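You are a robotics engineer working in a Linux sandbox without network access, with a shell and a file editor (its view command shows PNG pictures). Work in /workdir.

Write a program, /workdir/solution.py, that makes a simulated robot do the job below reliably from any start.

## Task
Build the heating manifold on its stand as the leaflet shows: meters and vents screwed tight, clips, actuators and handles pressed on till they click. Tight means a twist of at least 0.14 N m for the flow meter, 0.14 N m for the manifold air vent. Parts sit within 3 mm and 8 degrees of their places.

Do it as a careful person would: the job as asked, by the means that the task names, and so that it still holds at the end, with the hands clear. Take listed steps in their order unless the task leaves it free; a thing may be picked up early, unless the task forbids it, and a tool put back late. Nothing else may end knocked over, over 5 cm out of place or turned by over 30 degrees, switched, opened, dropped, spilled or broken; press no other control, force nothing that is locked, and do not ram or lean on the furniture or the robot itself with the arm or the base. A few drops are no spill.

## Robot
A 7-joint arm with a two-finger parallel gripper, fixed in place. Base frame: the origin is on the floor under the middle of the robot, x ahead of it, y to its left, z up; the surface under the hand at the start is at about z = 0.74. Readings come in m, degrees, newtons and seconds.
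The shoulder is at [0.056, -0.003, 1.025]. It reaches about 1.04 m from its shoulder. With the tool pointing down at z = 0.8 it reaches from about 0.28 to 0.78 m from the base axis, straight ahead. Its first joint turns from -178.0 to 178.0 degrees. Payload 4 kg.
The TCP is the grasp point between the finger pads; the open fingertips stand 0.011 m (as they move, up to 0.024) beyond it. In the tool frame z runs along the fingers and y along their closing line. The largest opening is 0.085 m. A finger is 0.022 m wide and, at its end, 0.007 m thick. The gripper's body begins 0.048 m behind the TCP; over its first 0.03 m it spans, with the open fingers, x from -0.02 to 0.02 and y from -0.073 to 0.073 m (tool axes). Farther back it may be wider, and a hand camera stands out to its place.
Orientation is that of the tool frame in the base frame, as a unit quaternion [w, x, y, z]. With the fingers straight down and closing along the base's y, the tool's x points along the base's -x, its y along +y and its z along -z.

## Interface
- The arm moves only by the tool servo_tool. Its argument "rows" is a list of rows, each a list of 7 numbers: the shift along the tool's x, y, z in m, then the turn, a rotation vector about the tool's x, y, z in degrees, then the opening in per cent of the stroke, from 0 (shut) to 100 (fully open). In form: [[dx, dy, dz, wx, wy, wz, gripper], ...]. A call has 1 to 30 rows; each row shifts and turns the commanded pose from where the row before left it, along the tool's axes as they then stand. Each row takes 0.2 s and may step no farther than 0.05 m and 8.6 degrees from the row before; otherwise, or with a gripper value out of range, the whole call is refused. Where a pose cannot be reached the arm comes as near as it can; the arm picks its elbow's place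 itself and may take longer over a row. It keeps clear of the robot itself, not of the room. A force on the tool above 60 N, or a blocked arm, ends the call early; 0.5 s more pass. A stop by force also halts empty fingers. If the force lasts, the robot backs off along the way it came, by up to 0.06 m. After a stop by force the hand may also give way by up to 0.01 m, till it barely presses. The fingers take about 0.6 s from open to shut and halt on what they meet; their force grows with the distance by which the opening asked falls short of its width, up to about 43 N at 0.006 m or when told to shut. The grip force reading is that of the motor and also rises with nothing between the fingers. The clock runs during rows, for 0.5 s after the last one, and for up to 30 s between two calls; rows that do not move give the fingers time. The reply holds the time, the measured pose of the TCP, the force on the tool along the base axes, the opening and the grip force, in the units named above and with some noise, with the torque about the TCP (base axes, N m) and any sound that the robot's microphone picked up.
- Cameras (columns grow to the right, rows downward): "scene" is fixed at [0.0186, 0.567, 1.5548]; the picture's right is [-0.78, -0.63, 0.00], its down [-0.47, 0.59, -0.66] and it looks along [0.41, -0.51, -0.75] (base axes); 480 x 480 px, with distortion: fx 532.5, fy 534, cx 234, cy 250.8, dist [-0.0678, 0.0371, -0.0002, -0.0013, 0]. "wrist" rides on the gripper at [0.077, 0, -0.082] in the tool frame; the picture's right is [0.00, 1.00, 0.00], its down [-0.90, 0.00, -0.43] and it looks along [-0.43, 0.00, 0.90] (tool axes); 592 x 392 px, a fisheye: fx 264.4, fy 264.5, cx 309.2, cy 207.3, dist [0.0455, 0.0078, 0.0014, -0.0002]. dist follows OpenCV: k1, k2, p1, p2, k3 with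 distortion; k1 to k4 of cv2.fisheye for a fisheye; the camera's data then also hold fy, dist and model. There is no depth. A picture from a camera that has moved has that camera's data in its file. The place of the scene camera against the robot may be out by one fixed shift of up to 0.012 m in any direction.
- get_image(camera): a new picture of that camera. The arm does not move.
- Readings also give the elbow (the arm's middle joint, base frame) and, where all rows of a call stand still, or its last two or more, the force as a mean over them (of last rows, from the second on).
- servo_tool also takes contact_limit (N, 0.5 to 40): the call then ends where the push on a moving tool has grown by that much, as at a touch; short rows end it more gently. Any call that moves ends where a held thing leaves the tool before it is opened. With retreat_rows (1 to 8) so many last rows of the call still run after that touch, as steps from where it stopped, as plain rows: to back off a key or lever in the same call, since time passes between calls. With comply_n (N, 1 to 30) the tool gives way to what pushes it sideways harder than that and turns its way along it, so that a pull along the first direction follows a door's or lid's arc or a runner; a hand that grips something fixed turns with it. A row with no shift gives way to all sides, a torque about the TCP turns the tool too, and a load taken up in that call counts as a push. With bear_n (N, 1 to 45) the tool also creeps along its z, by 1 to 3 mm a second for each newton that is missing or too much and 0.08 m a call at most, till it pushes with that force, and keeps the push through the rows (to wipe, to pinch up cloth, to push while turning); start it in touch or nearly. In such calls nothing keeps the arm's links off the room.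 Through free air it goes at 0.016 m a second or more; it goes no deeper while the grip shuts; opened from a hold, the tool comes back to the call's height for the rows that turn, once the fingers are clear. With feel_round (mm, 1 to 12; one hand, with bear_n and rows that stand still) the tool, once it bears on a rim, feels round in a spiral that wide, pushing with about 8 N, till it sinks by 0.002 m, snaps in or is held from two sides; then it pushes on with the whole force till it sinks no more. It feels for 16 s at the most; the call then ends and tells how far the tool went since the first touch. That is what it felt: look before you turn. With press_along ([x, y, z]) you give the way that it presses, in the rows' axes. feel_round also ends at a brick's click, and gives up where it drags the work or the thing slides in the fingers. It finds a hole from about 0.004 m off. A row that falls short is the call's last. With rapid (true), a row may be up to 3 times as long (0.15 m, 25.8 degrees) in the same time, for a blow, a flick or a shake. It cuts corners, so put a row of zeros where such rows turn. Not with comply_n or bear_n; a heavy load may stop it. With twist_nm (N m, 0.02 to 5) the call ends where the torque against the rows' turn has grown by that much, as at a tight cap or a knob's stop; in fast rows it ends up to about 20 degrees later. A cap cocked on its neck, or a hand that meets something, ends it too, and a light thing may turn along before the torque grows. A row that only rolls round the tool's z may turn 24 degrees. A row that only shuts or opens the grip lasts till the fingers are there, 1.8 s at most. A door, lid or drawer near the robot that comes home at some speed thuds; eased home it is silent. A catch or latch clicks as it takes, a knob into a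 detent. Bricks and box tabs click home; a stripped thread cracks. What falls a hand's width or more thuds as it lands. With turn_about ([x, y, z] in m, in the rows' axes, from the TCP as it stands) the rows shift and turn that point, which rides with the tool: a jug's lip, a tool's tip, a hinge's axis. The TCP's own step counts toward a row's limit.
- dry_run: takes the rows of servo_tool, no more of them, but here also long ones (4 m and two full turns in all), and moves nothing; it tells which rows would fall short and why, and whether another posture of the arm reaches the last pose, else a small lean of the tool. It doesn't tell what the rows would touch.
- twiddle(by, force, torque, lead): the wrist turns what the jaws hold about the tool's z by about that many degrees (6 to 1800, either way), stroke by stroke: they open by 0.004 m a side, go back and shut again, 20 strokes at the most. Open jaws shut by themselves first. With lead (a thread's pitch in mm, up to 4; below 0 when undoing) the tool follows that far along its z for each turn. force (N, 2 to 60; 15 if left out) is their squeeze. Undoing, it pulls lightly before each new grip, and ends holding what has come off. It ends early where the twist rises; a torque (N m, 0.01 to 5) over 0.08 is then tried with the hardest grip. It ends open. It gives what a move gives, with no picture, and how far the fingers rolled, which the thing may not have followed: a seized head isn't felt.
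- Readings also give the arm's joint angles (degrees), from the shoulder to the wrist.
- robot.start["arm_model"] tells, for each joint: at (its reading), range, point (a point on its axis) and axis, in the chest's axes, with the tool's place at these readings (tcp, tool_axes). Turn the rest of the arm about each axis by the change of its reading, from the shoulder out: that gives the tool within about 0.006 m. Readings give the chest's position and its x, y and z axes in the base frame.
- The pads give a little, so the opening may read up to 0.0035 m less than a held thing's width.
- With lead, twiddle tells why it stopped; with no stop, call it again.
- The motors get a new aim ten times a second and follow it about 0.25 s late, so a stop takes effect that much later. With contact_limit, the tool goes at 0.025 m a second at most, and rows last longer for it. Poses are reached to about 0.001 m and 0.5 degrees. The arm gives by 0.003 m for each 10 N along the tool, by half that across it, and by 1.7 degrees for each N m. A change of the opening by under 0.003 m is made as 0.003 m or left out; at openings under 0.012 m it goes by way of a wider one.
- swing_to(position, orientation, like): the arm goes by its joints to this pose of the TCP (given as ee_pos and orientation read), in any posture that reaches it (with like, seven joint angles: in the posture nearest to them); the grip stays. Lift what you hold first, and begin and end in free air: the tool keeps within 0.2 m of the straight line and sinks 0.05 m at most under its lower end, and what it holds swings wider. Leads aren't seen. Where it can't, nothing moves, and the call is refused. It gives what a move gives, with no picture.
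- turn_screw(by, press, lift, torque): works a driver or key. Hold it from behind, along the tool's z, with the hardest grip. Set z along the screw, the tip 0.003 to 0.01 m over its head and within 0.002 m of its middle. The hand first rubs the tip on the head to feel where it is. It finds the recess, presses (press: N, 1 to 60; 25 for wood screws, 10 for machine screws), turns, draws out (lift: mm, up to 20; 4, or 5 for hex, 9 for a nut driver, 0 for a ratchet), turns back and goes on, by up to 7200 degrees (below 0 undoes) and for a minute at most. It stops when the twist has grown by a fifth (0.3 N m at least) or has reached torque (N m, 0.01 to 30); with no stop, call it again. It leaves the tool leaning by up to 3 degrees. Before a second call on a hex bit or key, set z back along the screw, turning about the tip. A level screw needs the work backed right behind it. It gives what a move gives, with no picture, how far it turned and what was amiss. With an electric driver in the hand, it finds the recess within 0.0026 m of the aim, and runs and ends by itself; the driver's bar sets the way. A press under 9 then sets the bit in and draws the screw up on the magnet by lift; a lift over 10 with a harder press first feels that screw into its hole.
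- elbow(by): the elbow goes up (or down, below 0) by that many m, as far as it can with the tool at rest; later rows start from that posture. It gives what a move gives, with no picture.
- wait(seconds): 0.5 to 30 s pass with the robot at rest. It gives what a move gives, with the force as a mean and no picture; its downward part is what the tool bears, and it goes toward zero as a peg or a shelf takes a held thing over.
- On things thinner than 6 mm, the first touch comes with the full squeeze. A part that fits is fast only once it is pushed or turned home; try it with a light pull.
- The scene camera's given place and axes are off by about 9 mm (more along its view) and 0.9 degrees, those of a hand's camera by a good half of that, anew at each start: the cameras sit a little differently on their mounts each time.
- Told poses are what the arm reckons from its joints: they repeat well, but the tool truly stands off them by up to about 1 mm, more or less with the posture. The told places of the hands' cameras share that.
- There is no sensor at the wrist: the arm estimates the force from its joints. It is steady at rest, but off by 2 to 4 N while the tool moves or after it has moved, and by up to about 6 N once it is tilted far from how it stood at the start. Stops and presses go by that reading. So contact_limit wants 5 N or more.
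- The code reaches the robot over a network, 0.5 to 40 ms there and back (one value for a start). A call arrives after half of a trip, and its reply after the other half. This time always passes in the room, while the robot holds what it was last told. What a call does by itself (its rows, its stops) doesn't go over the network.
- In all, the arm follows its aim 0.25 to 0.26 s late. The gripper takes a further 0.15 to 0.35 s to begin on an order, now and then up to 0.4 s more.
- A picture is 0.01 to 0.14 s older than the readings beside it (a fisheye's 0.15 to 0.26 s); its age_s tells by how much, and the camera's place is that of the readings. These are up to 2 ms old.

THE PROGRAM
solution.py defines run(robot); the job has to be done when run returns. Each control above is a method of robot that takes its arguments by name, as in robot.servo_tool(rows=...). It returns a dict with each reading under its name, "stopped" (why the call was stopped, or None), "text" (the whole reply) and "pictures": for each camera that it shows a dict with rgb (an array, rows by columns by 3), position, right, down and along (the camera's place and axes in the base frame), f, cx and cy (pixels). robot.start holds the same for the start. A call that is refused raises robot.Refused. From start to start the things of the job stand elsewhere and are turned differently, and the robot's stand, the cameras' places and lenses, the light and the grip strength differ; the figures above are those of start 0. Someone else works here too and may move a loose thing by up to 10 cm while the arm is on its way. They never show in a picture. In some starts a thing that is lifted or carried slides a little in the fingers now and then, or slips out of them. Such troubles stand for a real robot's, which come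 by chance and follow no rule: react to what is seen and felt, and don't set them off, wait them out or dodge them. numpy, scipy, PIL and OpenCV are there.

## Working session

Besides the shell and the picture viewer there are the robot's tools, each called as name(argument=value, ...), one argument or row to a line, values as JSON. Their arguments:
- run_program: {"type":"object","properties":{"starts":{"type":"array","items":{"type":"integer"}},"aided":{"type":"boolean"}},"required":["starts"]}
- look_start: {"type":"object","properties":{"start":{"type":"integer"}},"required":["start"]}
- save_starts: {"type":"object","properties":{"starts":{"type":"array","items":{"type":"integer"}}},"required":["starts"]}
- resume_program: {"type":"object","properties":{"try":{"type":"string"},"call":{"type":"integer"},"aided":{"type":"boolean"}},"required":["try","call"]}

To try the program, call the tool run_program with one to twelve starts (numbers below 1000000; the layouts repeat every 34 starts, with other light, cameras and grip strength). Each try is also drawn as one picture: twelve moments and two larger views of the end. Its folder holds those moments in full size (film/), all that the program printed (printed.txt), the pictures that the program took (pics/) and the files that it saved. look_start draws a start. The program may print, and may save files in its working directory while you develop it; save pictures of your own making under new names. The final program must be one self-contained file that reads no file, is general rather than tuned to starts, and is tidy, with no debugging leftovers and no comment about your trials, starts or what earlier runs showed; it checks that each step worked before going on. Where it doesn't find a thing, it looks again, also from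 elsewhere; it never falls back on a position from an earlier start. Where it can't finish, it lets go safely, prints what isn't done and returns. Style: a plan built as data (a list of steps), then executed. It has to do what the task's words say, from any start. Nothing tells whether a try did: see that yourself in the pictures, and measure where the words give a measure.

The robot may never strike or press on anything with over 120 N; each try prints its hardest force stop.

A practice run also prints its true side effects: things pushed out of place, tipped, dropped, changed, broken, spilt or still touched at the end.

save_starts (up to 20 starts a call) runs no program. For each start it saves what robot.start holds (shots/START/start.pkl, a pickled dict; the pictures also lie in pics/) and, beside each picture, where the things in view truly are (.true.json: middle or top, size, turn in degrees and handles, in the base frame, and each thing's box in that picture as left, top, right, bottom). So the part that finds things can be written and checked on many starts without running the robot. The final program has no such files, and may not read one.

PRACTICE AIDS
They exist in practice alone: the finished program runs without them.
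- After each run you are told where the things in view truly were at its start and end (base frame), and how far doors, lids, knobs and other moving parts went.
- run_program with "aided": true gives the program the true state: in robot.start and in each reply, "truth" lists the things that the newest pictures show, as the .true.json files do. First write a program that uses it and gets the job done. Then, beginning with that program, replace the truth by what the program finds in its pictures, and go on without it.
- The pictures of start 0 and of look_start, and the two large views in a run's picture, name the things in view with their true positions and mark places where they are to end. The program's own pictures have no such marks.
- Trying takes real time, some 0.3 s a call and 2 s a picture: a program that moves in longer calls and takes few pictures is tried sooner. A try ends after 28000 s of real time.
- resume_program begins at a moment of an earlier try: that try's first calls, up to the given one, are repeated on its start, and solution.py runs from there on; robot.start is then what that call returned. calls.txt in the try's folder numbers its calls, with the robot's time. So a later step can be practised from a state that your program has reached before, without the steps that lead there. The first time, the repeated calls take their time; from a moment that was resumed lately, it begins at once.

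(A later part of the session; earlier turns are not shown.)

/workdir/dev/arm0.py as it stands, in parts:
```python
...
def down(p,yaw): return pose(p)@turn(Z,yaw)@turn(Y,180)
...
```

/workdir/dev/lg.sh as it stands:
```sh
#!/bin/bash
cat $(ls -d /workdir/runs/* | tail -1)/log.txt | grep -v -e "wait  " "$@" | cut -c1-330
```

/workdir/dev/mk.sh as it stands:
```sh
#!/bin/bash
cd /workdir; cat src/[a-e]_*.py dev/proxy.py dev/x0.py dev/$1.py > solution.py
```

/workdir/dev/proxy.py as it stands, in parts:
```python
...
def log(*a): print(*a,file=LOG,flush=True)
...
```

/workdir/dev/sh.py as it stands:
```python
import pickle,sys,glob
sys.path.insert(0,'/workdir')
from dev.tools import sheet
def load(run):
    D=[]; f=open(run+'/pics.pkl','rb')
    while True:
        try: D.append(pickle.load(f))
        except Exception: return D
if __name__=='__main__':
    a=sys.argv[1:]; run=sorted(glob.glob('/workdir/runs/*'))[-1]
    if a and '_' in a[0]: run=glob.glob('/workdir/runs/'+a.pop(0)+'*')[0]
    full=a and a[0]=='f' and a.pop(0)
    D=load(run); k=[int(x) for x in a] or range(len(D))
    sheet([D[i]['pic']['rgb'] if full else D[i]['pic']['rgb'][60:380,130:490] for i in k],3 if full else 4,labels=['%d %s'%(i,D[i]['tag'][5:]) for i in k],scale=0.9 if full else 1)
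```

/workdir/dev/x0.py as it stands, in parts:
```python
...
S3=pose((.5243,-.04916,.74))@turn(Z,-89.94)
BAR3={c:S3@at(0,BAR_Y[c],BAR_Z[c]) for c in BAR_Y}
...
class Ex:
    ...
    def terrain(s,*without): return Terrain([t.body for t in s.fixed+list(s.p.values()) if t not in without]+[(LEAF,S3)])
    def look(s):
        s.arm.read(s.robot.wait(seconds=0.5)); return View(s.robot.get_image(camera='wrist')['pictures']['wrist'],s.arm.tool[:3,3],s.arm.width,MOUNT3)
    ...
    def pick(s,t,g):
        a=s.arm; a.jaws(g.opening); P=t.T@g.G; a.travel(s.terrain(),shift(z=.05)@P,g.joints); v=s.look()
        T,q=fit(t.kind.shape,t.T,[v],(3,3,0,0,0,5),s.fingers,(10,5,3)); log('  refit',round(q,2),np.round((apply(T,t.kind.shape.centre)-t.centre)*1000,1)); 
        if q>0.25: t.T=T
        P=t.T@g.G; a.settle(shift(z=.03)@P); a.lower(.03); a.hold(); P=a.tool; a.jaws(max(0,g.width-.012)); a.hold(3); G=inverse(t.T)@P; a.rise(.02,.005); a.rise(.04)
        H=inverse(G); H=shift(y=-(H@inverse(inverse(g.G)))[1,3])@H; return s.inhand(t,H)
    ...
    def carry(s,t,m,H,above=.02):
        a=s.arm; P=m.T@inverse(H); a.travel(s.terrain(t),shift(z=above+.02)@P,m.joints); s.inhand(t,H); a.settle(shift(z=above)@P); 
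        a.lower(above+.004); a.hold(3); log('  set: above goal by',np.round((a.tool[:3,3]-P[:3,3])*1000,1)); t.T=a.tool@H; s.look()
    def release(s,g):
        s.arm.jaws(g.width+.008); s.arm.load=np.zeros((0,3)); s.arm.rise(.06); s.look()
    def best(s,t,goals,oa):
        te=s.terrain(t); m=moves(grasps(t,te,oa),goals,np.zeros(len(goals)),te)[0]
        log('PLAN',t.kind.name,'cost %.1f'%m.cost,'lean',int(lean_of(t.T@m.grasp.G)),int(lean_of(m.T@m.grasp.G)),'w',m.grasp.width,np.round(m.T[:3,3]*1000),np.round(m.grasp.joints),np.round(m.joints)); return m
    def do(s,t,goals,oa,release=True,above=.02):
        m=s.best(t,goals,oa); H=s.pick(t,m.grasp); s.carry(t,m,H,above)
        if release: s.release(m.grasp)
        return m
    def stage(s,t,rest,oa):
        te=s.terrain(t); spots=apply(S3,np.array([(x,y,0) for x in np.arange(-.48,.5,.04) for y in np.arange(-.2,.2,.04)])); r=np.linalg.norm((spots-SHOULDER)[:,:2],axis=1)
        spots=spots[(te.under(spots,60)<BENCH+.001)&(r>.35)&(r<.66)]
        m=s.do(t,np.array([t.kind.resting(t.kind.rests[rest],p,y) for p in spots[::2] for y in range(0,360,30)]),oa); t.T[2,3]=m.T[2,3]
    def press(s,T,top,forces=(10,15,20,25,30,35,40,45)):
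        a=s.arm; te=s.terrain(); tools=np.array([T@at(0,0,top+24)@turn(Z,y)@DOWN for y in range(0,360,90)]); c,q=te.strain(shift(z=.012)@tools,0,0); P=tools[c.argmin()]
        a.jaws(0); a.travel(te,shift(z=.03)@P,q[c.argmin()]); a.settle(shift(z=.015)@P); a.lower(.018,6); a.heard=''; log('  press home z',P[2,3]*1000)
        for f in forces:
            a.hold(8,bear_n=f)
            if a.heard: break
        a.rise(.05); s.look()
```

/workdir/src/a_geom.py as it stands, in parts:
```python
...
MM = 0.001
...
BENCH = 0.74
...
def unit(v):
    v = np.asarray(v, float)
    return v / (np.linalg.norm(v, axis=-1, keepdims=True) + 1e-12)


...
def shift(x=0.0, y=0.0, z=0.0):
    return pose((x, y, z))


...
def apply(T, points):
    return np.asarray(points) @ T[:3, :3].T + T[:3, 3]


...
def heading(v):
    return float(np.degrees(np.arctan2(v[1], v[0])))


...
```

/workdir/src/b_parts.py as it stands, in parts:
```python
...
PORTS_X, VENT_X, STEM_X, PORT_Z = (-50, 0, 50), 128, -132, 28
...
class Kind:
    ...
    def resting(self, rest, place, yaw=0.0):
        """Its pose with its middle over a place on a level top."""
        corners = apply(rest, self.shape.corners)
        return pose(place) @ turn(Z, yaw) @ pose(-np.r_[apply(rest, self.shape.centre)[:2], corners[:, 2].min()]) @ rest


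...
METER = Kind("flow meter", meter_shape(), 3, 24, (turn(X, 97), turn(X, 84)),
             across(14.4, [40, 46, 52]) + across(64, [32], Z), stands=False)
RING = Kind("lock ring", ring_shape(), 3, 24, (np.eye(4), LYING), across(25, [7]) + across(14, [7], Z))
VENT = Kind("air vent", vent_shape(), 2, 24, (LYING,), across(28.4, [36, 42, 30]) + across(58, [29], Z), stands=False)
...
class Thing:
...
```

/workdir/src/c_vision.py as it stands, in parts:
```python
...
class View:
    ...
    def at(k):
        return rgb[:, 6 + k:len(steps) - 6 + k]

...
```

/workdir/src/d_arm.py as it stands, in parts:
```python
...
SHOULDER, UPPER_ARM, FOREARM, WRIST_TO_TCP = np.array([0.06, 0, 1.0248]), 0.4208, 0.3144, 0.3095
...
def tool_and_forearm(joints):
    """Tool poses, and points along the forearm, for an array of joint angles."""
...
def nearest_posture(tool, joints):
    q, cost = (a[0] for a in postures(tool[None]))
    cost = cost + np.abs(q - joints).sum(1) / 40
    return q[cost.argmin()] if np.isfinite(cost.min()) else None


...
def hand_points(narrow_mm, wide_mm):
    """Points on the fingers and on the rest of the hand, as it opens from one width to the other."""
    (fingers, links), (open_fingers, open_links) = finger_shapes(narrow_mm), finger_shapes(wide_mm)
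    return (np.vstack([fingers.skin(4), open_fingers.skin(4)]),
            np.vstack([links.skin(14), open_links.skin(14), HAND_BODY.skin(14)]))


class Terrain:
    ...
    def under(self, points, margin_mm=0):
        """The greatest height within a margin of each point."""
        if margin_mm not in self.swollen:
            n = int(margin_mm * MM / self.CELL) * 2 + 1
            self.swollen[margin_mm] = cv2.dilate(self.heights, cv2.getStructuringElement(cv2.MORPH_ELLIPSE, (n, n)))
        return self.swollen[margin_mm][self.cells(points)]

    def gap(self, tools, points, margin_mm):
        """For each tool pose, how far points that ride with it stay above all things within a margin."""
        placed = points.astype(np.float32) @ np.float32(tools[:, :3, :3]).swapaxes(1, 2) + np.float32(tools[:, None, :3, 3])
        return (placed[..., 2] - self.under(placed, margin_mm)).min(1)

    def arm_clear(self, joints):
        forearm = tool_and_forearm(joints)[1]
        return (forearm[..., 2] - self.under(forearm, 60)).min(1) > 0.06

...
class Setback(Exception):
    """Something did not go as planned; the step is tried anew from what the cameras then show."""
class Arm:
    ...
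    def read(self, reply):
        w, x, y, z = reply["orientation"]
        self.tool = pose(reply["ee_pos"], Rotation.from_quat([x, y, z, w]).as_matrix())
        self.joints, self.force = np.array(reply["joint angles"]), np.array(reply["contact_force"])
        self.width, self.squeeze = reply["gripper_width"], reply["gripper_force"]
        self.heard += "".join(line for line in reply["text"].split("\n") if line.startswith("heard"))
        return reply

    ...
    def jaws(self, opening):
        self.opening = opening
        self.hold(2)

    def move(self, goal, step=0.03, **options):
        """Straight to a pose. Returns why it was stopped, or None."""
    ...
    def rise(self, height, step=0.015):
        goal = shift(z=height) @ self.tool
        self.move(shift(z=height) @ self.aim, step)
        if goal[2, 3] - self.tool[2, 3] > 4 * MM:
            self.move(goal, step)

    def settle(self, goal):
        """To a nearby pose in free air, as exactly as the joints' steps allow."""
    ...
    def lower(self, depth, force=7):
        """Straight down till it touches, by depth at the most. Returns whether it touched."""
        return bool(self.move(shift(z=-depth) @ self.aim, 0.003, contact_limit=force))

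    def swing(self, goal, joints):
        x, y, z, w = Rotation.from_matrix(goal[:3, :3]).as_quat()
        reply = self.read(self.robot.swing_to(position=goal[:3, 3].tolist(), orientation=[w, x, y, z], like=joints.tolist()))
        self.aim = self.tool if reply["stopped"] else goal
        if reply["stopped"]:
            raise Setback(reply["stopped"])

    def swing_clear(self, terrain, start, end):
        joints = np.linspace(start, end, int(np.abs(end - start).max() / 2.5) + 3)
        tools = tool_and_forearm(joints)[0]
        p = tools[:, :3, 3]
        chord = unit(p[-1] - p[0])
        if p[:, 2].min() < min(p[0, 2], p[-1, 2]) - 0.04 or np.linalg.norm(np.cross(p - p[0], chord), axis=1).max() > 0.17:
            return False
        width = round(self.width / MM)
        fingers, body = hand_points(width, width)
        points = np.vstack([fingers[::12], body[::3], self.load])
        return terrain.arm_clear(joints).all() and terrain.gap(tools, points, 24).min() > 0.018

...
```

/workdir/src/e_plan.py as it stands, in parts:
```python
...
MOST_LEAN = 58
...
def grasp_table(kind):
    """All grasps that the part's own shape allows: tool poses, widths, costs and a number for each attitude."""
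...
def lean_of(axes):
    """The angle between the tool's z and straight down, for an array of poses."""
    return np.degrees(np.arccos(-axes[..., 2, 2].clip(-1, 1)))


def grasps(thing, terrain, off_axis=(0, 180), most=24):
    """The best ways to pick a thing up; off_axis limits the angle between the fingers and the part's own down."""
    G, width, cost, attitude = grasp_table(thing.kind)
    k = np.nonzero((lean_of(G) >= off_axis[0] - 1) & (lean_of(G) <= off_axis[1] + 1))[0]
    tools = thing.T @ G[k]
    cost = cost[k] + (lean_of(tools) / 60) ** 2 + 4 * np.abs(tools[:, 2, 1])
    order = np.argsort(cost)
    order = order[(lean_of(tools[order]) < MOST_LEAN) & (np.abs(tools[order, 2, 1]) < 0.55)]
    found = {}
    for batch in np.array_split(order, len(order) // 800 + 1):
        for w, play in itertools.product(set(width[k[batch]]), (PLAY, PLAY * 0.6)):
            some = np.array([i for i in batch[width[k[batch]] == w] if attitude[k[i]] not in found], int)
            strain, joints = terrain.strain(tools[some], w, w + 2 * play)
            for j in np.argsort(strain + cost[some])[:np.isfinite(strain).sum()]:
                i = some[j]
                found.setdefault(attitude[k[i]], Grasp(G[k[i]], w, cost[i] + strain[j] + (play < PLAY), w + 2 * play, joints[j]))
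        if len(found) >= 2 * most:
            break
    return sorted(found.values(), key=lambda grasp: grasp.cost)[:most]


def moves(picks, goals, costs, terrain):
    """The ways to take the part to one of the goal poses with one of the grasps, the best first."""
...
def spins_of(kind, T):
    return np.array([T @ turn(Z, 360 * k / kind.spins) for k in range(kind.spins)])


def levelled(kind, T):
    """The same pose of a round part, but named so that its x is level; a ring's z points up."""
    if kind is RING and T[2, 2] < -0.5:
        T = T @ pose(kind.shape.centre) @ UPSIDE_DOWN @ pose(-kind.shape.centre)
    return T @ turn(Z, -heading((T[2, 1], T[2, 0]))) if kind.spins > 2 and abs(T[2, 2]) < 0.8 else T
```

View /workdir/tmp/m.png

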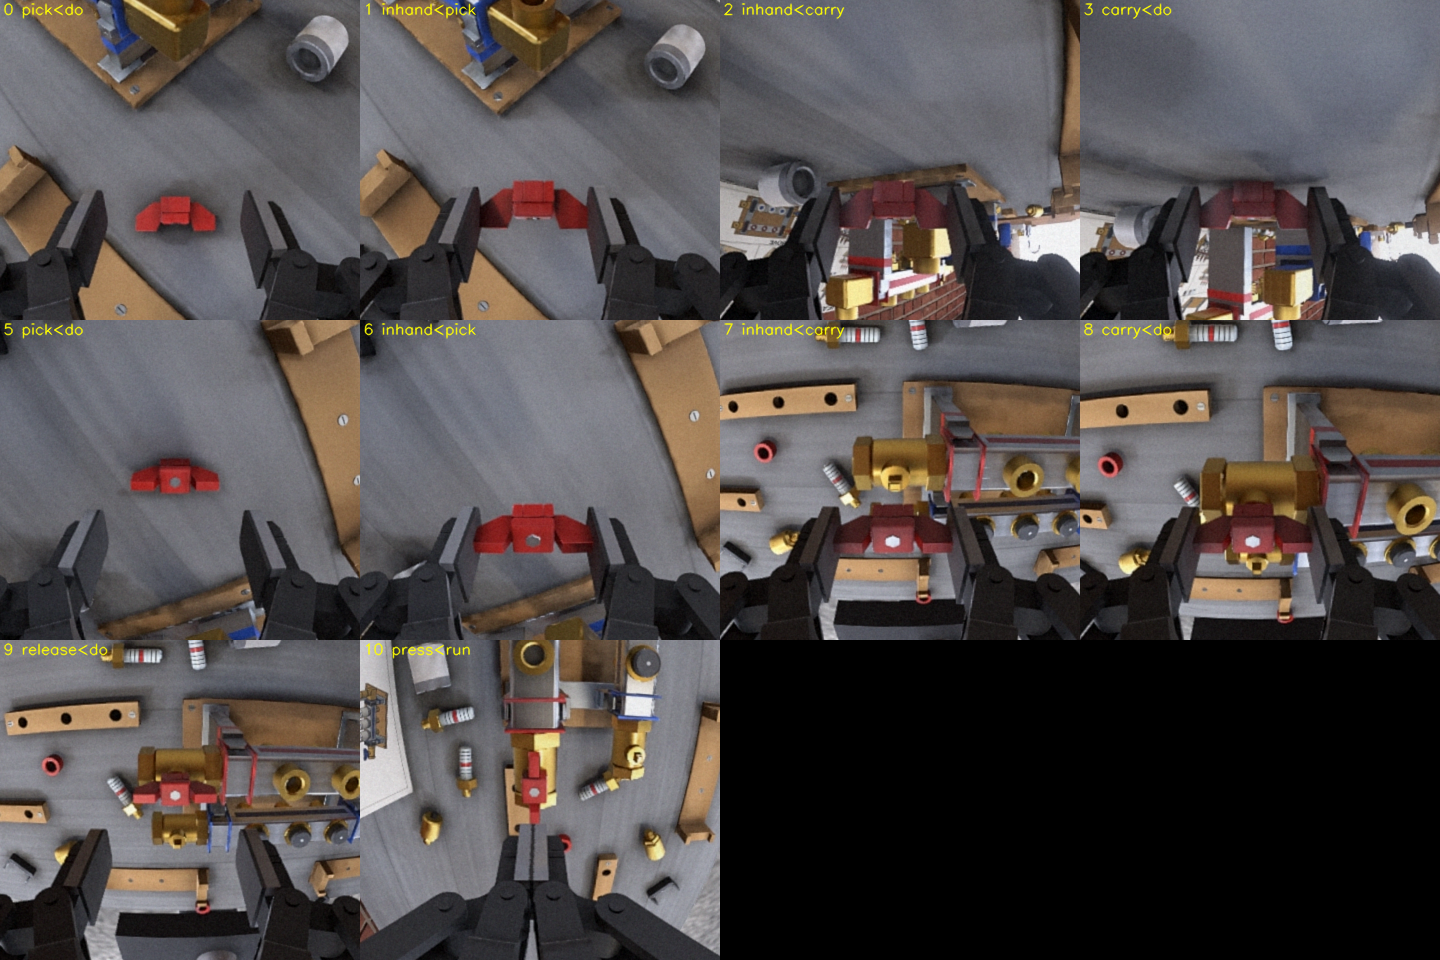

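```bash
cd /workdir && python3 - <<'EOF'
p='/workdir/src/d_arm.py'; s=open(p).read()
a=s.index('    def swing_clear'); 
s=s[:a]+'''    def swing_clear(self, terrain, start, end, snug):
        """Whether the joints may go straight from start to end; snug allows less room near both ends."""
        joints = np.linspace(start, end, int(np.abs(end - start).max() / (1 if snug else 2.5)) + 3)
        tools = tool_and_forearm(joints)[0]
        p = tools[:, :3, 3]
        chord = unit(p[-1] - p[0])
        if p[:, 2].min() < min(p[0, 2], p[-1, 2]) - 0.04 or np.linalg.norm(np.cross(p - p[0], chord), axis=1).max() > 0.17:
            return False
        fingers, body = hand_points(round(self.width / MM), round(self.width / MM))
        points = np.vstack([fingers[::12], body[::3], self.load])
        near = snug & (np.minimum(np.linalg.norm(p - p[0], axis=1), np.linalg.norm(p - p[-1], axis=1)) < 0.07)
        return (terrain.arm_clear(joints).all() and (terrain.gap(tools[~near], points, 24) > 0.018).all()
                and (terrain.gap(tools[near], points, 8) > 0.01).all())

    def travel(self, terrain, goal, joints):
        """Up as far as needed, across by the joints (by way of a high posture if need be), and straight down."""
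        def ladder(tool, q):
            for height in np.arange(8) * 0.04:
                near = nearest_posture(shift(z=height) @ tool, q)
                if height and (near is None or np.abs(near - q).max() > 50):
                    return
                q = near if height else q
                yield height, q

        def route(ends, snug):
            pairs = sorted(itertools.product(ladder(self.tool, self.joints), ends), key=lambda p: p[0][0] + p[1][0])
            return next((p for p in pairs if self.swing_clear(terrain, p[0][1], p[1][1], snug)), None)

        def ways():
            ends = list(ladder(goal, joints))
            here, there = (heading(T[:3, 3] - WRIST_TO_TCP * T[:3, 2] - SHOULDER) for T in (self.tool, goal))
            stops = [np.array([here + s * (there - here), *posture, self.joints[6] + s * (joints[6] - self.joints[6])])
                     for s in (0.5, 1, 0) for posture in ((12, 0, 85, 0, 83), (30, 0, 50, 0, 100))]
            for snug in (False, True):
                yield goal, route(ends, snug)
                for q in stops:
                    if any(self.swing_clear(terrain, q, end, snug) for _, end in ends):
                        yield tool_and_forearm(q[None])[0][0], route([(0, q)], snug)
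            yield tool_and_forearm(stops[4][None])[0][0], route([(0, stops[4])], True)

        joints = nearest_posture(goal, joints)
        for _ in range(0 if joints is None else 6):
            target, way = next(((target, way) for target, way in ways() if way), (None, None))
            if way is None:
                break
            (up, _), (down, q) = way
            if up:
                self.rise(up, 0.025)
                continue
            self.swing(shift(z=down) @ target, q)
            if down and self.move(goal):
                break
            if target is goal:
                return
        raise Setback("no free way for the arm")
'''
open(p,'w').write(s)
EOF
cat > dev/x1.py <<'EOF'
def run(robot):
    e=Ex(robot); a=e.arm; p=e.p; p['hr'].T=BAR3['red']@at(STEM_X,0,23)
    t=p['m1']; S=BAR3['red']@at(0,0,16); e.do(t,spins_of(METER,S),(0,58),above=.025)
    t.T=S@at(0,0,(t.T[2,3]-S[2,3])/MM); te=e.terrain(t); g=grasps(t,te,(0,0))[0]; a.jaws(g.opening); P=t.T@g.G; a.travel(e.terrain(),shift(z=.05)@P,g.joints); e.look(); a.settle(shift(z=.03)@P); a.lower(.03); e.look()
    for i in range(3):
        r=a.read(e.robot.twiddle(by=1080,force=15,torque=0.2,lead=1.5)); log(r['text']); e.look()
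EOF
dev/mk.sh x1; sed -n '144,148p' runs/015_start3/calls.txt
```

```text
144 198.2 s servo_tool
145 199.2 s wait
146 199.2 s get_image
147 202.3 s servo_tool
148 205.9 s swing_to
```

resume_program(
  try="015_start3",
  call=145,
)

```text
start 3: the program ran to its end; ended at 381 s after 52 calls; force stops 0; side effects: none; picture: runs/016_start3/film.png
truly, at the start (base frame, m): flow bar middle [0.335, 0.142, 0.782], turned -90.0 degrees; return bar middle [0.335, -0.238, 0.782], turned -90.0 degrees; red lock ring middle [0.535, 0.243, 0.747], turned -87.0 degrees; red lock ring middle [0.395, 0.444, 0.747], turned -52.0 degrees; red lock ring middle [0.273, 0.042, 0.747], turned -9.0 degrees; saddle clip middle [0.348, 0.358, 0.748], turned -46.0 degrees; saddle clip middle [0.553, 0.4, 0.748], turned -95.0 degrees; saddle clip middle [0.466, -0.422, 0.748], turned -103.0 degrees; saddle clip middle [0.258, -0.172, 0.748], turned -162.0 degrees; flow meter middle [0.66, 0.13, 0.751], turned -3.0 degrees; valve actuator middle [0.62, -0.363, 0.76], turned -2.0 degrees; flow meter middle [0.675, 0.062, 0.751], turned -81.0 degrees; valve actuator middle [0.688, 0.001, 0.76], turned -82.0 degrees; flow meter middle [0.489, 0.149, 0.751], turned 124.0 degrees; valve actuator middle [0.586, -0.248, 0.76], turned 1.0 degrees; manifold air vent middle [0.723, 0.214, 0.754], turned 65.0 degrees
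truly, at the end (base frame, m): flow bar middle [0.57, -0.043, 0.857], turned -90.0 degrees; return bar middle [0.48, -0.043, 0.802], turned -90.0 degrees; red lock ring middle [0.535, 0.243, 0.747], turned -87.0 degrees; red lock ring middle [0.395, 0.444, 0.747], turned -52.0 degrees; red lock ring middle [0.273, 0.042, 0.747], turned -9.0 degrees; saddle clip middle [0.348, 0.358, 0.748], turned -46.0 degrees; saddle clip middle [0.553, 0.4, 0.748], turned -95.0 degrees; saddle clip middle [0.466, -0.422, 0.748], turned -103.0 degrees; saddle clip middle [0.258, -0.172, 0.748], turned -162.0 degrees; flow meter middle [0.66, 0.13, 0.751], turned -3.0 degrees; valve actuator middle [0.62, -0.363, 0.76], turned -2.0 degrees; flow meter middle [0.675, 0.062, 0.751], turned -81.0 degrees; valve actuator middle [0.688, 0.001, 0.76], turned -82.0 degrees; flow meter middle [0.57, -0.049, 0.91], turned 9.0 degrees; valve actuator middle [0.586, -0.248, 0.76], turned 1.0 degrees; manifold air vent middle [0.723, 0.214, 0.754], turned 65.0 degrees
```

```bash
cd /workdir && dev/lg.sh -e "settle" -e "rise" -e "jaws" -e "^[a-z_ ]*: \[" -e time_s -e gripper_; python3 dev/sh.py
```

```text
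PLAN flow meter cost 3.6 lean 41 55 w 0.014400000000000001 [569. -49. 878.] [ 24.  72.   0.  48.   7. 102.   9.] [  24.   48.   -0.   81.   49.   83. -135.]
2 swing swing<travel<pick 206.1 [ 442.6  114.5 1088.3] F [-1.2, -1.6, 2.8] w 0.0269 0.0
3 swing swing<travel<pick 209.6 [502.8 158.8 858.8] F [-1.2, 0.2, 0.8] w 0.0269 0.1
4 servo move<travel<pick 210.7 [502.7 158.8 818.7] F [-1.1, 0.3, -0.4] w 0.0269 0.2
6 PIC 0 look<pick<do
  refit 0.57 [-0.3 -0.4  0. ]
13 servo move<lower<pick 220.4 [502.5 158.9 769.7] F [-2.6, -1.7, -1.0] w 0.0269 0.1
14 servo hold<pick<do 221.3 [502.6 158.9 770. ] F [-2.6, -1.7, -1.0] w 0.0269 0.1
16 servo hold<pick<do 223.9 [502.6 159.  770.1] F [-2.4, -1.7, -0.8] w 0.014 39.5
20 PIC 1 look<inhand<pick
  inhand 0.4 [-1.2 -0.   0.6] [ 0.2 -0.7  0.5]
21 swing swing<travel<carry 232.4 [ 425.5  162.  1088.3] F [-1.0, -0.2, 1.3] w 0.014 38.8
22 swing swing<travel<carry 237.0 [568.8 -28.3 970.4] F [-0.4, 1.4, 0.6] w 0.014 40.2
24 PIC 2 look<inhand<carry
  inhand 0.46 [-1.   0.   0.8] [ 0.2 -0.1  0.5]
26 servo move<lower<carry 241.8 [570.1 -27.9 929.9] F [-0.5, 0.8, -0.2] w 0.014 39.8 stopped in row 10: TOUCH
27 servo hold<carry<do 242.9 [570.1 -27.9 929.9] F [-0.4, 0.5, -0.8] w 0.014 39.7
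  set: above goal by [0.8 0.  4.8]
29 PIC 3 look<carry<do
33 PIC 4 look<release<do
36 swing swing<travel<run 254.2 [ 569.3  -48.7 1024.8] F [-0.2, 0.4, 0.6] w 0.0265 0.2
37 servo move<travel<run 255.3 [569.6 -49.  984.6] F [-1.3, -0.9, 0.9] w 0.0265 0.1
39 PIC 5 look<run<<module>
41 servo move<lower<run 260.5 [569.7 -49.4 935. ] F [-0.7, -0.3, 1.1] w 0.0265 0.1
43 PIC 6 look<run<<module>
44 twidd run<<module><_run_code 322.6 [571.2 -48.9 931.3] F [-1.2, -0.6, 2.7] w 0.0216 0.0 by=1080 fingers rolled: 840.0 strokes: 6
fingers rolled: 840.0
strokes: 6
46 PIC 7 look<run<<module>
47 twidd run<<module><_run_code 367.1 [571.3 -49.6 930.3] F [-0.5, -0.3, 2.1] w 0.0212 0.1 by=1080 fingers rolled: 219.0 strokes: 5 stopped: the twist at the wrist rose to the torque asked for
fingers rolled: 219.0
strokes: 5
stopped: the twist at the wrist rose to the torque asked for
49 PIC 8 look<run<<module>
50 twidd run<<module><_run_code 379.7 [571.  -50.1 930.5] F [-1.6, -2.2, 0.3] w 0.0216 0.0 by=1080 fingers rolled: 2.0 strokes: 2 stopped: the twist at the wrist rose to the torque asked for
fingers rolled: 2.0
strokes: 2
stopped: the twist at the wrist rose to the torque asked for
52 PIC 9 look<run<<module>
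```

View /workdir/tmp/m.png

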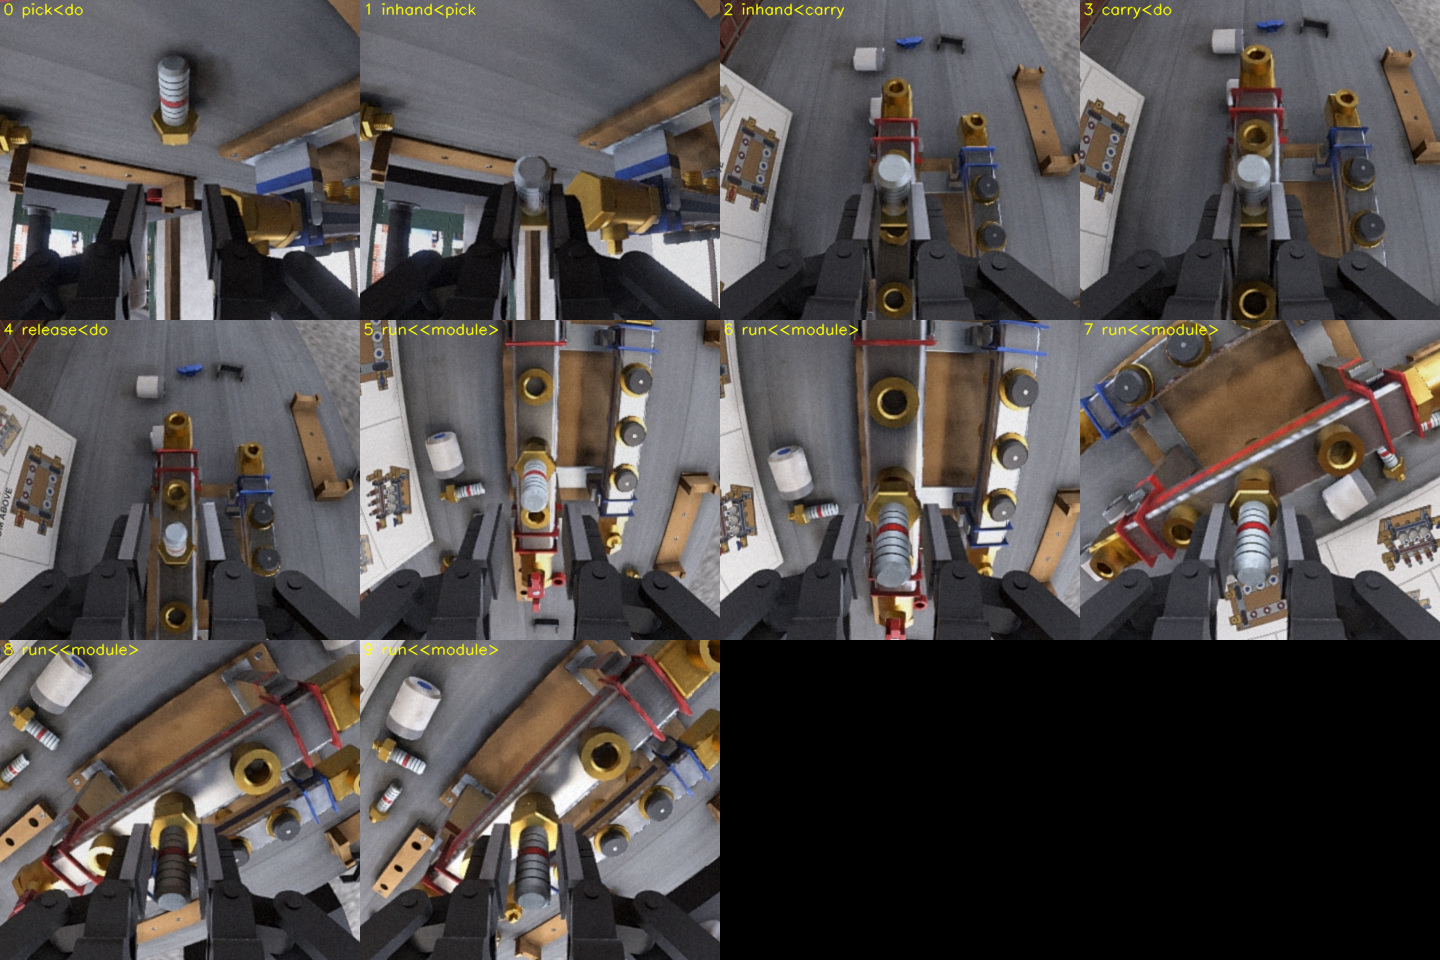

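```bash
cd /workdir
cat > dev/x2.py <<'EOF'
def screw(e,t,S):
    a=e.arm; t.T=S@at(0,0,(t.T[2,3]-S[2,3])/MM); te=e.terrain(t); g=grasps(t,te,(0,0))[0]; a.jaws(g.opening); P=t.T@g.G; a.travel(e.terrain(),shift(z=.05)@P,g.joints); e.look(); a.settle(shift(z=.03)@P); a.lower(.03)
    for i in range(4):
        r=a.read(e.robot.twiddle(by=1080,force=15,torque=0.2,lead=1.5))
        if r['stopped']: break
    e.look(); a.aim=a.tool; a.opening=a.width; a.rise(.06)
def run(robot):
    e=Ex(robot); a=e.arm; p=e.p; p['hr'].T=BAR3['red']@at(STEM_X,0,23); p['m1'].T=BAR3['red']@at(0,0,16); a.rise(.06)
    t=p['r1']; S=BAR3['red']@at(0,0,40); e.do(t,spins_of(RING,S),(0,0),above=.05)
    t=p['v1']; S=BAR3['blue']@at(VENT_X,0,16); e.do(t,spins_of(VENT,S),(0,58),above=.025); screw(e,t,S)
    t=p['a1']; e.stage(t,0,(0,58))
    S=BAR3['blue']@at(0,0,20); m=e.do(t,spins_of(t.kind,S),(0,0)); e.press(S,50)
    r=e.robot.get_image(camera='scene'); log(r.get('truth'))
EOF
dev/mk.sh x2
```

```text
(no output)
```

resume_program(
  try="016_start3",
  call=196,
  aided=true,
)

```text
start 3: the program crashed; ended at 427 s after 32 calls; force stops 0; side effects: none; picture: runs/017_start3/film.png
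truly, at the start (base frame, m): flow bar middle [0.335, 0.142, 0.782], turned -90.0 degrees; return bar middle [0.335, -0.238, 0.782], turned -90.0 degrees; red lock ring middle [0.535, 0.243, 0.747], turned -87.0 degrees; red lock ring middle [0.395, 0.444, 0.747], turned -52.0 degrees; red lock ring middle [0.273, 0.042, 0.747], turned -9.0 degrees; saddle clip middle [0.348, 0.358, 0.748], turned -46.0 degrees; saddle clip middle [0.553, 0.4, 0.748], turned -95.0 degrees; saddle clip middle [0.466, -0.422, 0.748], turned -103.0 degrees; saddle clip middle [0.258, -0.172, 0.748], turned -162.0 degrees; flow meter middle [0.66, 0.13, 0.751], turned -3.0 degrees; valve actuator middle [0.62, -0.363, 0.76], turned -2.0 degrees; flow meter middle [0.675, 0.062, 0.751], turned -81.0 degrees; valve actuator middle [0.688, 0.001, 0.76], turned -82.0 degrees; flow meter middle [0.489, 0.149, 0.751], turned 124.0 degrees; valve actuator middle [0.586, -0.248, 0.76], turned 1.0 degrees; manifold air vent middle [0.723, 0.214, 0.754], turned 65.0 degrees
truly, at the end (base frame, m): flow bar middle [0.57, -0.043, 0.857], turned -90.0 degrees; return bar middle [0.48, -0.043, 0.802], turned -90.0 degrees; red lock ring middle [0.569, -0.049, 0.909], turned -117.0 degrees; red lock ring middle [0.395, 0.444, 0.747], turned -52.0 degrees; red lock ring middle [0.273, 0.042, 0.747], turned -9.0 degrees; saddle clip middle [0.348, 0.358, 0.748], turned -46.0 degrees; saddle clip middle [0.553, 0.4, 0.748], turned -95.0 degrees; saddle clip middle [0.466, -0.422, 0.748], turned -103.0 degrees; saddle clip middle [0.258, -0.172, 0.748], turned -162.0 degrees; flow meter middle [0.66, 0.13, 0.751], turned -3.0 degrees; valve actuator middle [0.62, -0.363, 0.76], turned -2.0 degrees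; flow meter middle [0.675, 0.062, 0.751], turned -81.0 degrees; valve actuator middle [0.688, 0.001, 0.76], turned -82.0 degrees; flow meter middle [0.57, -0.049, 0.91], turned 9.0 degrees; valve actuator middle [0.586, -0.248, 0.76], turned 1.0 degrees; manifold air vent middle [0.723, 0.214, 0.754], turned 65.0 degrees
Traceback (most recent call last):
  File "solution.py", line 920, in run
    t=p['v1']; S=BAR3['blue']@at(VENT_X,0,16); e.do(t,spins_of(VENT,S),(0,58),above=.025); screw(e,t,S)
                                               ~~~~^^^^^^^^^^^^^^^^^^^^^^^^^^^^^^^^^^^^^^
  File "solution.py", line 897, in do
    m=s.best(t,goals,oa); H=s.pick(t,m.grasp); s.carry(t,m,H,above)
  File "solution.py", line 894, in best
    te=s.terrain(t); m=moves(grasps(t,te,oa),goals,np.zeros(len(goals)),te)[0]
                       ~~~~~~~~~~~~~~~~~~~~~~~~~~~~~~~~~~~~~~~~~~~~~~~~~~~~^^^
IndexError: list index out of range
```

```bash
cd /workdir && dev/lg.sh -e "settle" -e "rise" -e "jaws" -e travel -e PIC; tail -1 runs/017*/log.txt | cut -c1-3000; python3 dev/sh.py
```

```text
PLAN lock ring cost 1.7 lean 0 0 w 0.025 [569. -49. 902.] [27. 49.  0. 88. -0. 44. 93.] [-6. 33.  0. 83. -0. 63. 96.]
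  refit 0.81 [-0.5 -0.2  0. ]
11 servo move<lower<pick 401.6 [534.4 243.  765.2] F [-1.3, -1.2, 2.9] w 0.0375 0.1
12 servo hold<pick<do 402.4 [534.6 243.1 765.5] F [-1.2, -1.5, 2.6] w 0.0375 0.1
14 servo hold<pick<do 404.9 [534.6 243.  765.5] F [-1.0, -1.3, 2.7] w 0.0239 36.7
  inhand 0.68 [-0.   0.  -0.4] [-0.   0.4 -0. ]
  inhand 0.43 [ 0.3  0.  -0.8] [-0.   0.8 -0. ]
25 servo move<lower<carry 420.4 [569.2 -48.7 927.7] F [-2.0, -0.8, 5.6] w 0.0237 36.9
26 servo hold<carry<do 421.5 [569.2 -48.7 927.7] F [-2.1, -0.9, 5.7] w 0.0237 37.0
  set: above goal by [-0.1  0.3  0.2]
32 PIC 4 look<release<do
```

```bash
cd /workdir && python3 - <<'EOF'
p='/workdir/src/e_plan.py'; s=open(p).read()
s=s.replace('''def grasps(thing, terrain, off_axis=(0, 180), most=24):
    """The best ways to pick a thing up; off_axis limits the angle between the fingers and the part's own down."""
    G, width, cost, attitude = grasp_table(thing.kind)
    k = np.nonzero((lean_of(G) >= off_axis[0] - 1) & (lean_of(G) <= off_axis[1] + 1))[0]
    tools = thing.T @ G[k]
    cost = cost[k] + (lean_of(tools) / 60) ** 2 + 4 * np.abs(tools[:, 2, 1])
''','''def grasps(thing, terrain, rest=np.eye(4), lean=MOST_LEAN, most=16):
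    """The best ways to pick a thing up that let the hand lean by lean at most once the thing is turned to a rest."""
    G, width, cost, attitude = grasp_table(thing.kind)
    k = np.nonzero(-G[:, :3, 2] @ rest[2, :3] > np.cos(np.radians(lean + 1)))[0]
    tools, after = thing.T @ G[k], rest @ G[k]
    cost = cost[k] + (lean_of(tools) / 80) ** 2 + (lean_of(after) / 80) ** 2 + 2 * np.abs(tools[:, 2, 1]) + 2 * np.abs(after[:, 2, 1])
''')
s+='''

def free_spots(stand, terrain):
    """Bare places on the bench, beside the stand and in easy reach, and how unhandy each is."""
    grid = np.array(list(itertools.product(np.arange(-0.48, 0.49, 0.04), np.arange(-0.16, 0.17, 0.04), [0])))
    spots = apply(stand, grid[np.abs(grid[:, 0]) > 0.22])
    reach = np.linalg.norm((spots - SHOULDER)[:, :2], axis=1)
    cost = (np.abs(reach - 0.52) / 0.14) ** 2 + (terrain.under(spots, 60) > BENCH + MM)
    good = (terrain.under(spots, 44) < BENCH + MM) & (reach < 0.7)
    return spots[good], cost[good]


def move_to_seat(thing, seat, terrain):
    lean = 0 if thing.kind.stands else MOST_LEAN
    goals = spins_of(thing.kind, seat)
    return next(iter(moves(grasps(thing, terrain, lean=lean), goals, np.zeros(len(goals)), terrain)), None)


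def move_to_bench(thing, rest, stand, terrain, will_do, later=None):
    """The best move to a free spot, in a rest, from which the thing will do; later is the terrain there, if not as now."""
    picks = grasps(thing, terrain, rest)
    spots, costs = free_spots(stand, later or terrain)
    costs = costs + 2 * np.linalg.norm(spots - thing.centre, axis=1)
    yaws, tried = range(0, 360, 30), []
    for batch in np.array_split(np.argsort(costs), len(spots) // 12 + 1):
        goals = np.array([thing.kind.resting(rest, spot, yaw) for spot in spots[batch] for yaw in yaws]).reshape(-1, 4, 4)
        for move in moves(picks, goals, np.repeat(costs[batch], len(yaws)), later or terrain):
            if not any(np.abs(move.T[:3, :3] - T[:3, :3]).max() < 0.1 and np.abs(move.T - T)[:3, 3].max() < 0.07 for T in tried):
                if will_do(Thing(thing.kind, move.T)):
                    return move
                tried.append(move.T)
                if len(tried) > 30:
                    return None
    return None


def move_toward_seat(thing, seat, stand, terrain):
    """A move that leaves the thing where one move fewer takes it to its seat: stood upright, or laid more handily."""
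    kind = thing.kind

    def seatable(there):
        return move_to_seat(there, seat, terrain)

    def raisable(there):
        return move_to_bench(there, kind.rests[0], stand, terrain, lambda _: True)

    move = move_to_bench(thing, kind.rests[0], stand, terrain, seatable)
    if move is None and kind.stands:
        move = move_to_bench(thing, kind.rests[1], stand, terrain, raisable)
    return move
'''
open(p,'w').write(s)
p='/workdir/dev/x0.py'; s=open(p).read()
a=s.index("    def best("); b=s.index("    def press(")
s=s[:a]+'''    def bring(s,t,seat,above=.02,off=(0,0)):
        for i in range(4):
            t.T=levelled(t.kind,t.T); te=s.terrain(t); m=move_to_seat(t,seat,te); last=m is not None
            m=m or move_toward_seat(t,seat,S3,te)
            log('PLAN',t.kind.name,last,'cost %.1f'%m.cost,'lean',int(lean_of(t.T@m.grasp.G)),int(lean_of(m.T@m.grasp.G)),'w',m.grasp.width,np.round(m.T[:3,3]*1000),np.round(m.grasp.joints),np.round(m.joints))
            if last: m.T=at(*off)@m.T
            H=s.pick(t,m.grasp); s.carry(t,m,H,above if last else .02); s.release(m.grasp)
            if last: return m
            t.T=m.T
'''+s[b:]
open(p,'w').write(s)
EOF
cat > dev/x2.py <<'EOF'
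def screw(e,t,S):
    a=e.arm; t.T=S@at(0,0,(t.T[2,3]-S[2,3])/MM); te=e.terrain(t); g=grasps(t,te,lean=0)[0]; a.jaws(g.opening); P=t.T@g.G; a.travel(e.terrain(),shift(z=.05)@P,g.joints); e.look(); a.settle(shift(z=.03)@P); a.lower(.03)
    for i in range(4):
        r=a.read(e.robot.twiddle(by=1080,force=15,torque=0.2,lead=1.5))
        if r['stopped']: break
    e.look(); a.aim=a.tool; a.opening=a.width; a.rise(.06)
def run(robot):
    e=Ex(robot); a=e.arm; p=e.p; p['hr'].T=BAR3['red']@at(STEM_X,0,23); p['m1'].T=BAR3['red']@at(0,0,16); p['r1'].T=BAR3['red']@at(0,0,40)
    t=p['v1']; S=BAR3['blue']@at(VENT_X,0,16); e.bring(t,S,.025); screw(e,t,S)
    t=p['a1']; S=BAR3['blue']@at(0,0,20); e.bring(t,S); e.press(S,50)
    r=e.robot.get_image(camera='scene'); log(r.get('truth'))
EOF
dev/mk.sh x2; tail -3 runs/017*/calls.txt
```

```text
226 425.9 s servo_tool
227 426.9 s wait
228 426.9 s get_image
```

resume_program(
  try="017_start3",
  call=227,
  aided=true,
)

```text
start 3: the program ran to its end; ended at 698 s after 194 calls; force stops 0; side effects: none; picture: runs/018_start3/film.png
truly, at the start (base frame, m): flow bar middle [0.335, 0.142, 0.782], turned -90.0 degrees; return bar middle [0.335, -0.238, 0.782], turned -90.0 degrees; red lock ring middle [0.535, 0.243, 0.747], turned -87.0 degrees; red lock ring middle [0.395, 0.444, 0.747], turned -52.0 degrees; red lock ring middle [0.273, 0.042, 0.747], turned -9.0 degrees; saddle clip middle [0.348, 0.358, 0.748], turned -46.0 degrees; saddle clip middle [0.553, 0.4, 0.748], turned -95.0 degrees; saddle clip middle [0.466, -0.422, 0.748], turned -103.0 degrees; saddle clip middle [0.258, -0.172, 0.748], turned -162.0 degrees; flow meter middle [0.66, 0.13, 0.751], turned -3.0 degrees; valve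 actuator middle [0.62, -0.363, 0.76], turned -2.0 degrees; flow meter middle [0.675, 0.062, 0.751], turned -81.0 degrees; valve actuator middle [0.688, 0.001, 0.76], turned -82.0 degrees; flow meter middle [0.489, 0.149, 0.751], turned 124.0 degrees; valve actuator middle [0.586, -0.248, 0.76], turned 1.0 degrees; manifold air vent middle [0.723, 0.214, 0.754], turned 65.0 degrees
truly, at the end (base frame, m): flow bar middle [0.57, -0.043, 0.857], turned -90.0 degrees; return bar middle [0.48, -0.043, 0.802], turned -90.0 degrees; red lock ring middle [0.569, -0.049, 0.909], turned -117.0 degrees; red lock ring middle [0.395, 0.444, 0.747], turned -52.0 degrees; red lock ring middle [0.273, 0.042, 0.747], turned -9.0 degrees; saddle clip middle [0.348, 0.358, 0.748], turned -46.0 degrees; saddle clip middle [0.553, 0.4, 0.748], turned -95.0 degrees; saddle clip middle [0.466, -0.422, 0.748], turned -103.0 degrees; saddle clip middle [0.258, -0.172, 0.748], turned -162.0 degrees; flow meter middle [0.66, 0.13, 0.751], turned -3.0 degrees; valve actuator middle [0.48, -0.05, 0.851], turned -98.0 degrees; flow meter middle [0.675, 0.062, 0.751], turned -81.0 degrees; valve actuator middle [0.688, 0.001, 0.76], turned -82.0 degrees; flow meter middle [0.57, -0.049, 0.91], turned 9.0 degrees; valve actuator middle [0.586, -0.248, 0.76], turned 1.0 degrees; manifold air vent middle [0.485, 0.198, 0.754], turned 90.0 degrees
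```

```bash
cd /workdir && dev/lg.sh -e "settle" -e "rise" -e "jaws" -e travel -e PIC -e "hold<pick"; tail -1 runs/018*/log.txt | cut -c1-1200; python3 dev/sh.py
```

```text
PLAN air vent False cost 1.6 lean 4 4 w 0.058 [513. 191. 754.] [ 20.  67.  -0.  46.   4.  64. 134.] [ 27.  44.  -0. 100.   7.  38.  57.]
  refit 0.49 [ 1.   0.4 -0. ]
13 servo move<lower<pick 446.5 [723.2 214.5 761. ] F [-0.1, -0.6, 1.6] w 0.0708 0.0
  inhand 0.54 [-0.8  0.5  0.7] [-0.6 -5.9  0.1]
  inhand 0.59 [-0.8  0.4  1.4] [ -0.3 -20.5   0.3]
31 servo move<lower<carry 468.9 [483.9 189.7 761.4] F [-0.1, 1.5, 1.3] w 0.0575 40.0 stopped in row 10: TOUCH
32 servo hold<carry<bring 470.1 [484.  189.8 761.4] F [-0.1, 1.6, 0.8] w 0.0575 40.4
  set: above goal by [-0.  -0.8  0.1]
PLAN air vent True cost 2.5 lean 34 55 w 0.028399999999999998 [ 479. -177.  823.] [ 40.  43.  -0. 135. -42. -33.   3.] [-51.  54.  -0.  82. -42.  85. -34.]
  refit 0.13 [ 0.9  7.1 -0. ]
46 servo move<lower<pick 487.1 [468.7 190.9 790.3] F [0.3, -0.6, 4.2] w 0.0407 0.4 stopped in row 5: TOUCH
  inhand 0.13 [ 3.5 -0.1 -2. ] [-0.  -3.4  0. ]
  inhand 0.18 [-3.1  0.4  2. ] [-0.  -0.7  0.1]
59 servo move<lower<carry 508.4 [ 469.8 -212.2  862.9] F [-1.7, -2.8, 3.9] w 0.0168 0.1
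60 servo hold<carry<bring 509.5 [ 469.9 -212.3  863.1] F [-1.8, -2.9, 4.0] w 0.0168 0.0
  set: above goal by [-0.2 -0.3 -4.3]
78 servo move<lower<screw 530.4 [ 478.9 -177.6  866.3] F [-1.2, -2.7, 0.4] w 0.0407 0.1
PLAN actuator False cost 0.6 lean 0 0 w 0.04 [ 463. -317.  760.] [-33.  65.   0.  48.  -0.  67.  30.] [-38.  49.  -0.  85.  -0.  45.   8.]
  refit 0.66 [ 0.  -0.3  0. ]
92 servo move<lower<pick 553.1 [ 624.2 -362.6  770.1] F [-0.5, -2.0, 0.8] w 0.0524 0.1
  inhand 0.44 [-0.2  0.1 -0.2] [ 0. -0.  0.]
  inhand 0.4 [ 0.   0.1 -0.2] [0.  0.3 0.1]
104 servo move<lower<carry 568.0 [ 488.7 -331.4  770.4] F [-1.7, -0.8, 2.7] w 0.0396 39.4 stopped in row 10: TOUCH
105 servo hold<carry<bring 569.0 [ 488.8 -331.5  770.4] F [-1.4, -0.8, 2.7] w 0.0396 39.5
  set: above goal by [ 0.1  0.1 -0. ]
PLAN actuator False cost 5.5 lean 37 54 w 0.04 [ 485. -289.  740.] [-27.  78.  15.  30.   0. 107.   0.] [-64.  63.   0.  87. -56.  69. 149.]
  refit 0.58 [1.  2.4 0. ]
117 servo move<lower<pick 584.6 [ 487.9 -323.5  773.6] F [-1.4, -2.3, 1.2] w 0.0524 0.0
  inhand 0.53 [ 0.3  0.3 -0.8] [-0.1 -0.1 -0. ]
  inhand 0.56 [ 0.3  0.2 -0.1] [0.1 1.3 0.1]
135 servo move<lower<carry 614.0 [ 474.5 -299.4  765.1] F [1.0, -2.6, 4.9] w 0.0396 39.4 stopped in row 10: TOUCH
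136 servo hold<carry<bring 615.1 [ 474.5 -299.4  765.1] F [1.5, -2.5, 4.9] w 0.0396 39.9
  set: above goal by [ 0.1 -0.1 -0.4]
PLAN actuator True cost 0.3 lean 0 0 w 0.04 [479. -49. 827.] [-34.  45.   0.  92.  -0.  43. -56.] [ -7.  28.   0. 106.  -0.  46. -53.]
  refit 0.51 [-0.4  0.6  0. ]
154 servo move<lower<pick 643.6 [ 484.1 -288.5  779.3] F [-0.6, -1.1, 0.9] w 0.0515 0.0
  inhand 0.37 [ 0.2  0.1 -0.5] [-0.1 -0.4  0. ]
  inhand 0.45 [ 0.1  0.1 -0.4] [ 0.  -0.4 -0. ]
168 servo move<lower<carry 660.5 [479.4 -48.7 867.1] F [-0.3, -1.7, 0.4] w 0.0396 40.0 stopped in row 9: TOUCH
169 servo hold<carry<bring 661.5 [479.4 -48.6 867.1] F [-0.5, -1.6, -0.2] w 0.0396 39.7
  set: above goal by [0.2 0.5 0.8]
184 servo move<lower<press 684.3 [478.9 -49.2 900.8] F [-1.4, 0.0, 2.2] w 0.0 31.2 stopped in row 8: TOUCH
  press home z 900.9999999999999
185 servo hold<press<run 686.4 [479.2 -49.1 900.7] F [-3.6, 0.1, 11.3] w 0.0 30.8 bear_n=10
186 servo hold<press<run 688.5 [479.3 -49.  900.7] F [-4.6, 0.1, 13.8] w 0.0 31.1 bear_n=15
187 servo hold<press<run 690.6 [479.4 -49.  900.8] F [-5.8, 0.7, 19.2] w 0.0 31.1 bear_n=20
188 servo hold<press<run 692.7 [480.1 -49.1 900.4] F [-6.1, 1.3, 24.2] w 0.0 31.6 bear_n=25
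189 servo hold<press<run 694.8 [479.6 -48.9 900. ] F [-10.2, 1.3, 30.7] w 0.0 30.2 bear_n=30 heard: snap
[{'name': 'flow bar', 'centre': [0.57, -0.043, 0.857], 'size': [0.305, 0.04, 0.073], 'yaw': -90.0, 'tilt': 0, 'foot_top_z': [0.821, 0.894]}, {'name': 'return bar', 'centre': [0.48, -0.043, 0.802], 'size': [0.305, 0.04, 0.073], 'yaw': -90.0, 'tilt': 0, 'foot_top_z': [0.766, 0.839]}, {'name': 'red lock ring', 'centre': [0.569, -0.
[{'name': 'flow bar', 'centre': [0.57, -0.043, 0.857], 'size': [0.305, 0.04, 0.073], 'yaw': -90.0, 'tilt': 0, 'foot_top_z': [0.821, 0.894]}, {'name': 'return bar', 'centre': [0.48, -0.043, 0.802], 'size': [0.305, 0.04, 0.073], 'yaw': -90.0, 'tilt': 0, 'foot_top_z': [0.766, 0.839]}, {'name': 'red lock ring', 'centre': [0.569, -0.049, 0.909], 'size': [0.025, 0.025, 0.014], 'yaw': -117.0, 'tilt': 0, 'foot_top_z': [0.902, 0.916]}, {'name': 'red lock ring', 'centre': [0.395, 0.444, 0.747], 'size': [0.025, 0.025, 0.014], 'yaw': -52.0, 'tilt': 0, 'foot_top_z': [0.74, 0.754]}, {'name': 'red lock ring', 'centre': [0.273, 0.042, 0.747], 'size': [0.025, 0.025, 0.014], 'yaw': -9.0, 'tilt': 0, 'foot_top_z': [0.74, 0.754]}, {'name': 'saddle clip', 'centre': [0.348, 0.358, 0.748], 'size': [0.016, 0.051, 0.036], 'yaw': -46.0, 'tilt': 90, 'foot_top_z': [0.74, 0.756]}, {'name': 'saddle clip', 'centre': [0.553, 0.4, 0.748], 'size': [0.016, 0.051, 0.036], 'yaw': -95.0, 'tilt': 90, 'foot_top_z': [0.74, 0.756]}, {'name': 'saddle clip', 'centre': [0.466, -0.422, 0.748], 'size': [0.016, 0.051, 0.036], 'yaw': -103.0, 'tilt': 90, 'foot_top_z': [0.74, 0.756]}, {'name': 'saddle clip', 'centre': [0.258, -0.172
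```

```bash
cd /workdir && python3 dev/sh.py 0 1 2 3 4 5 6 7 12 13 16 17 19 24 26 27
```

```text
(no output)
```

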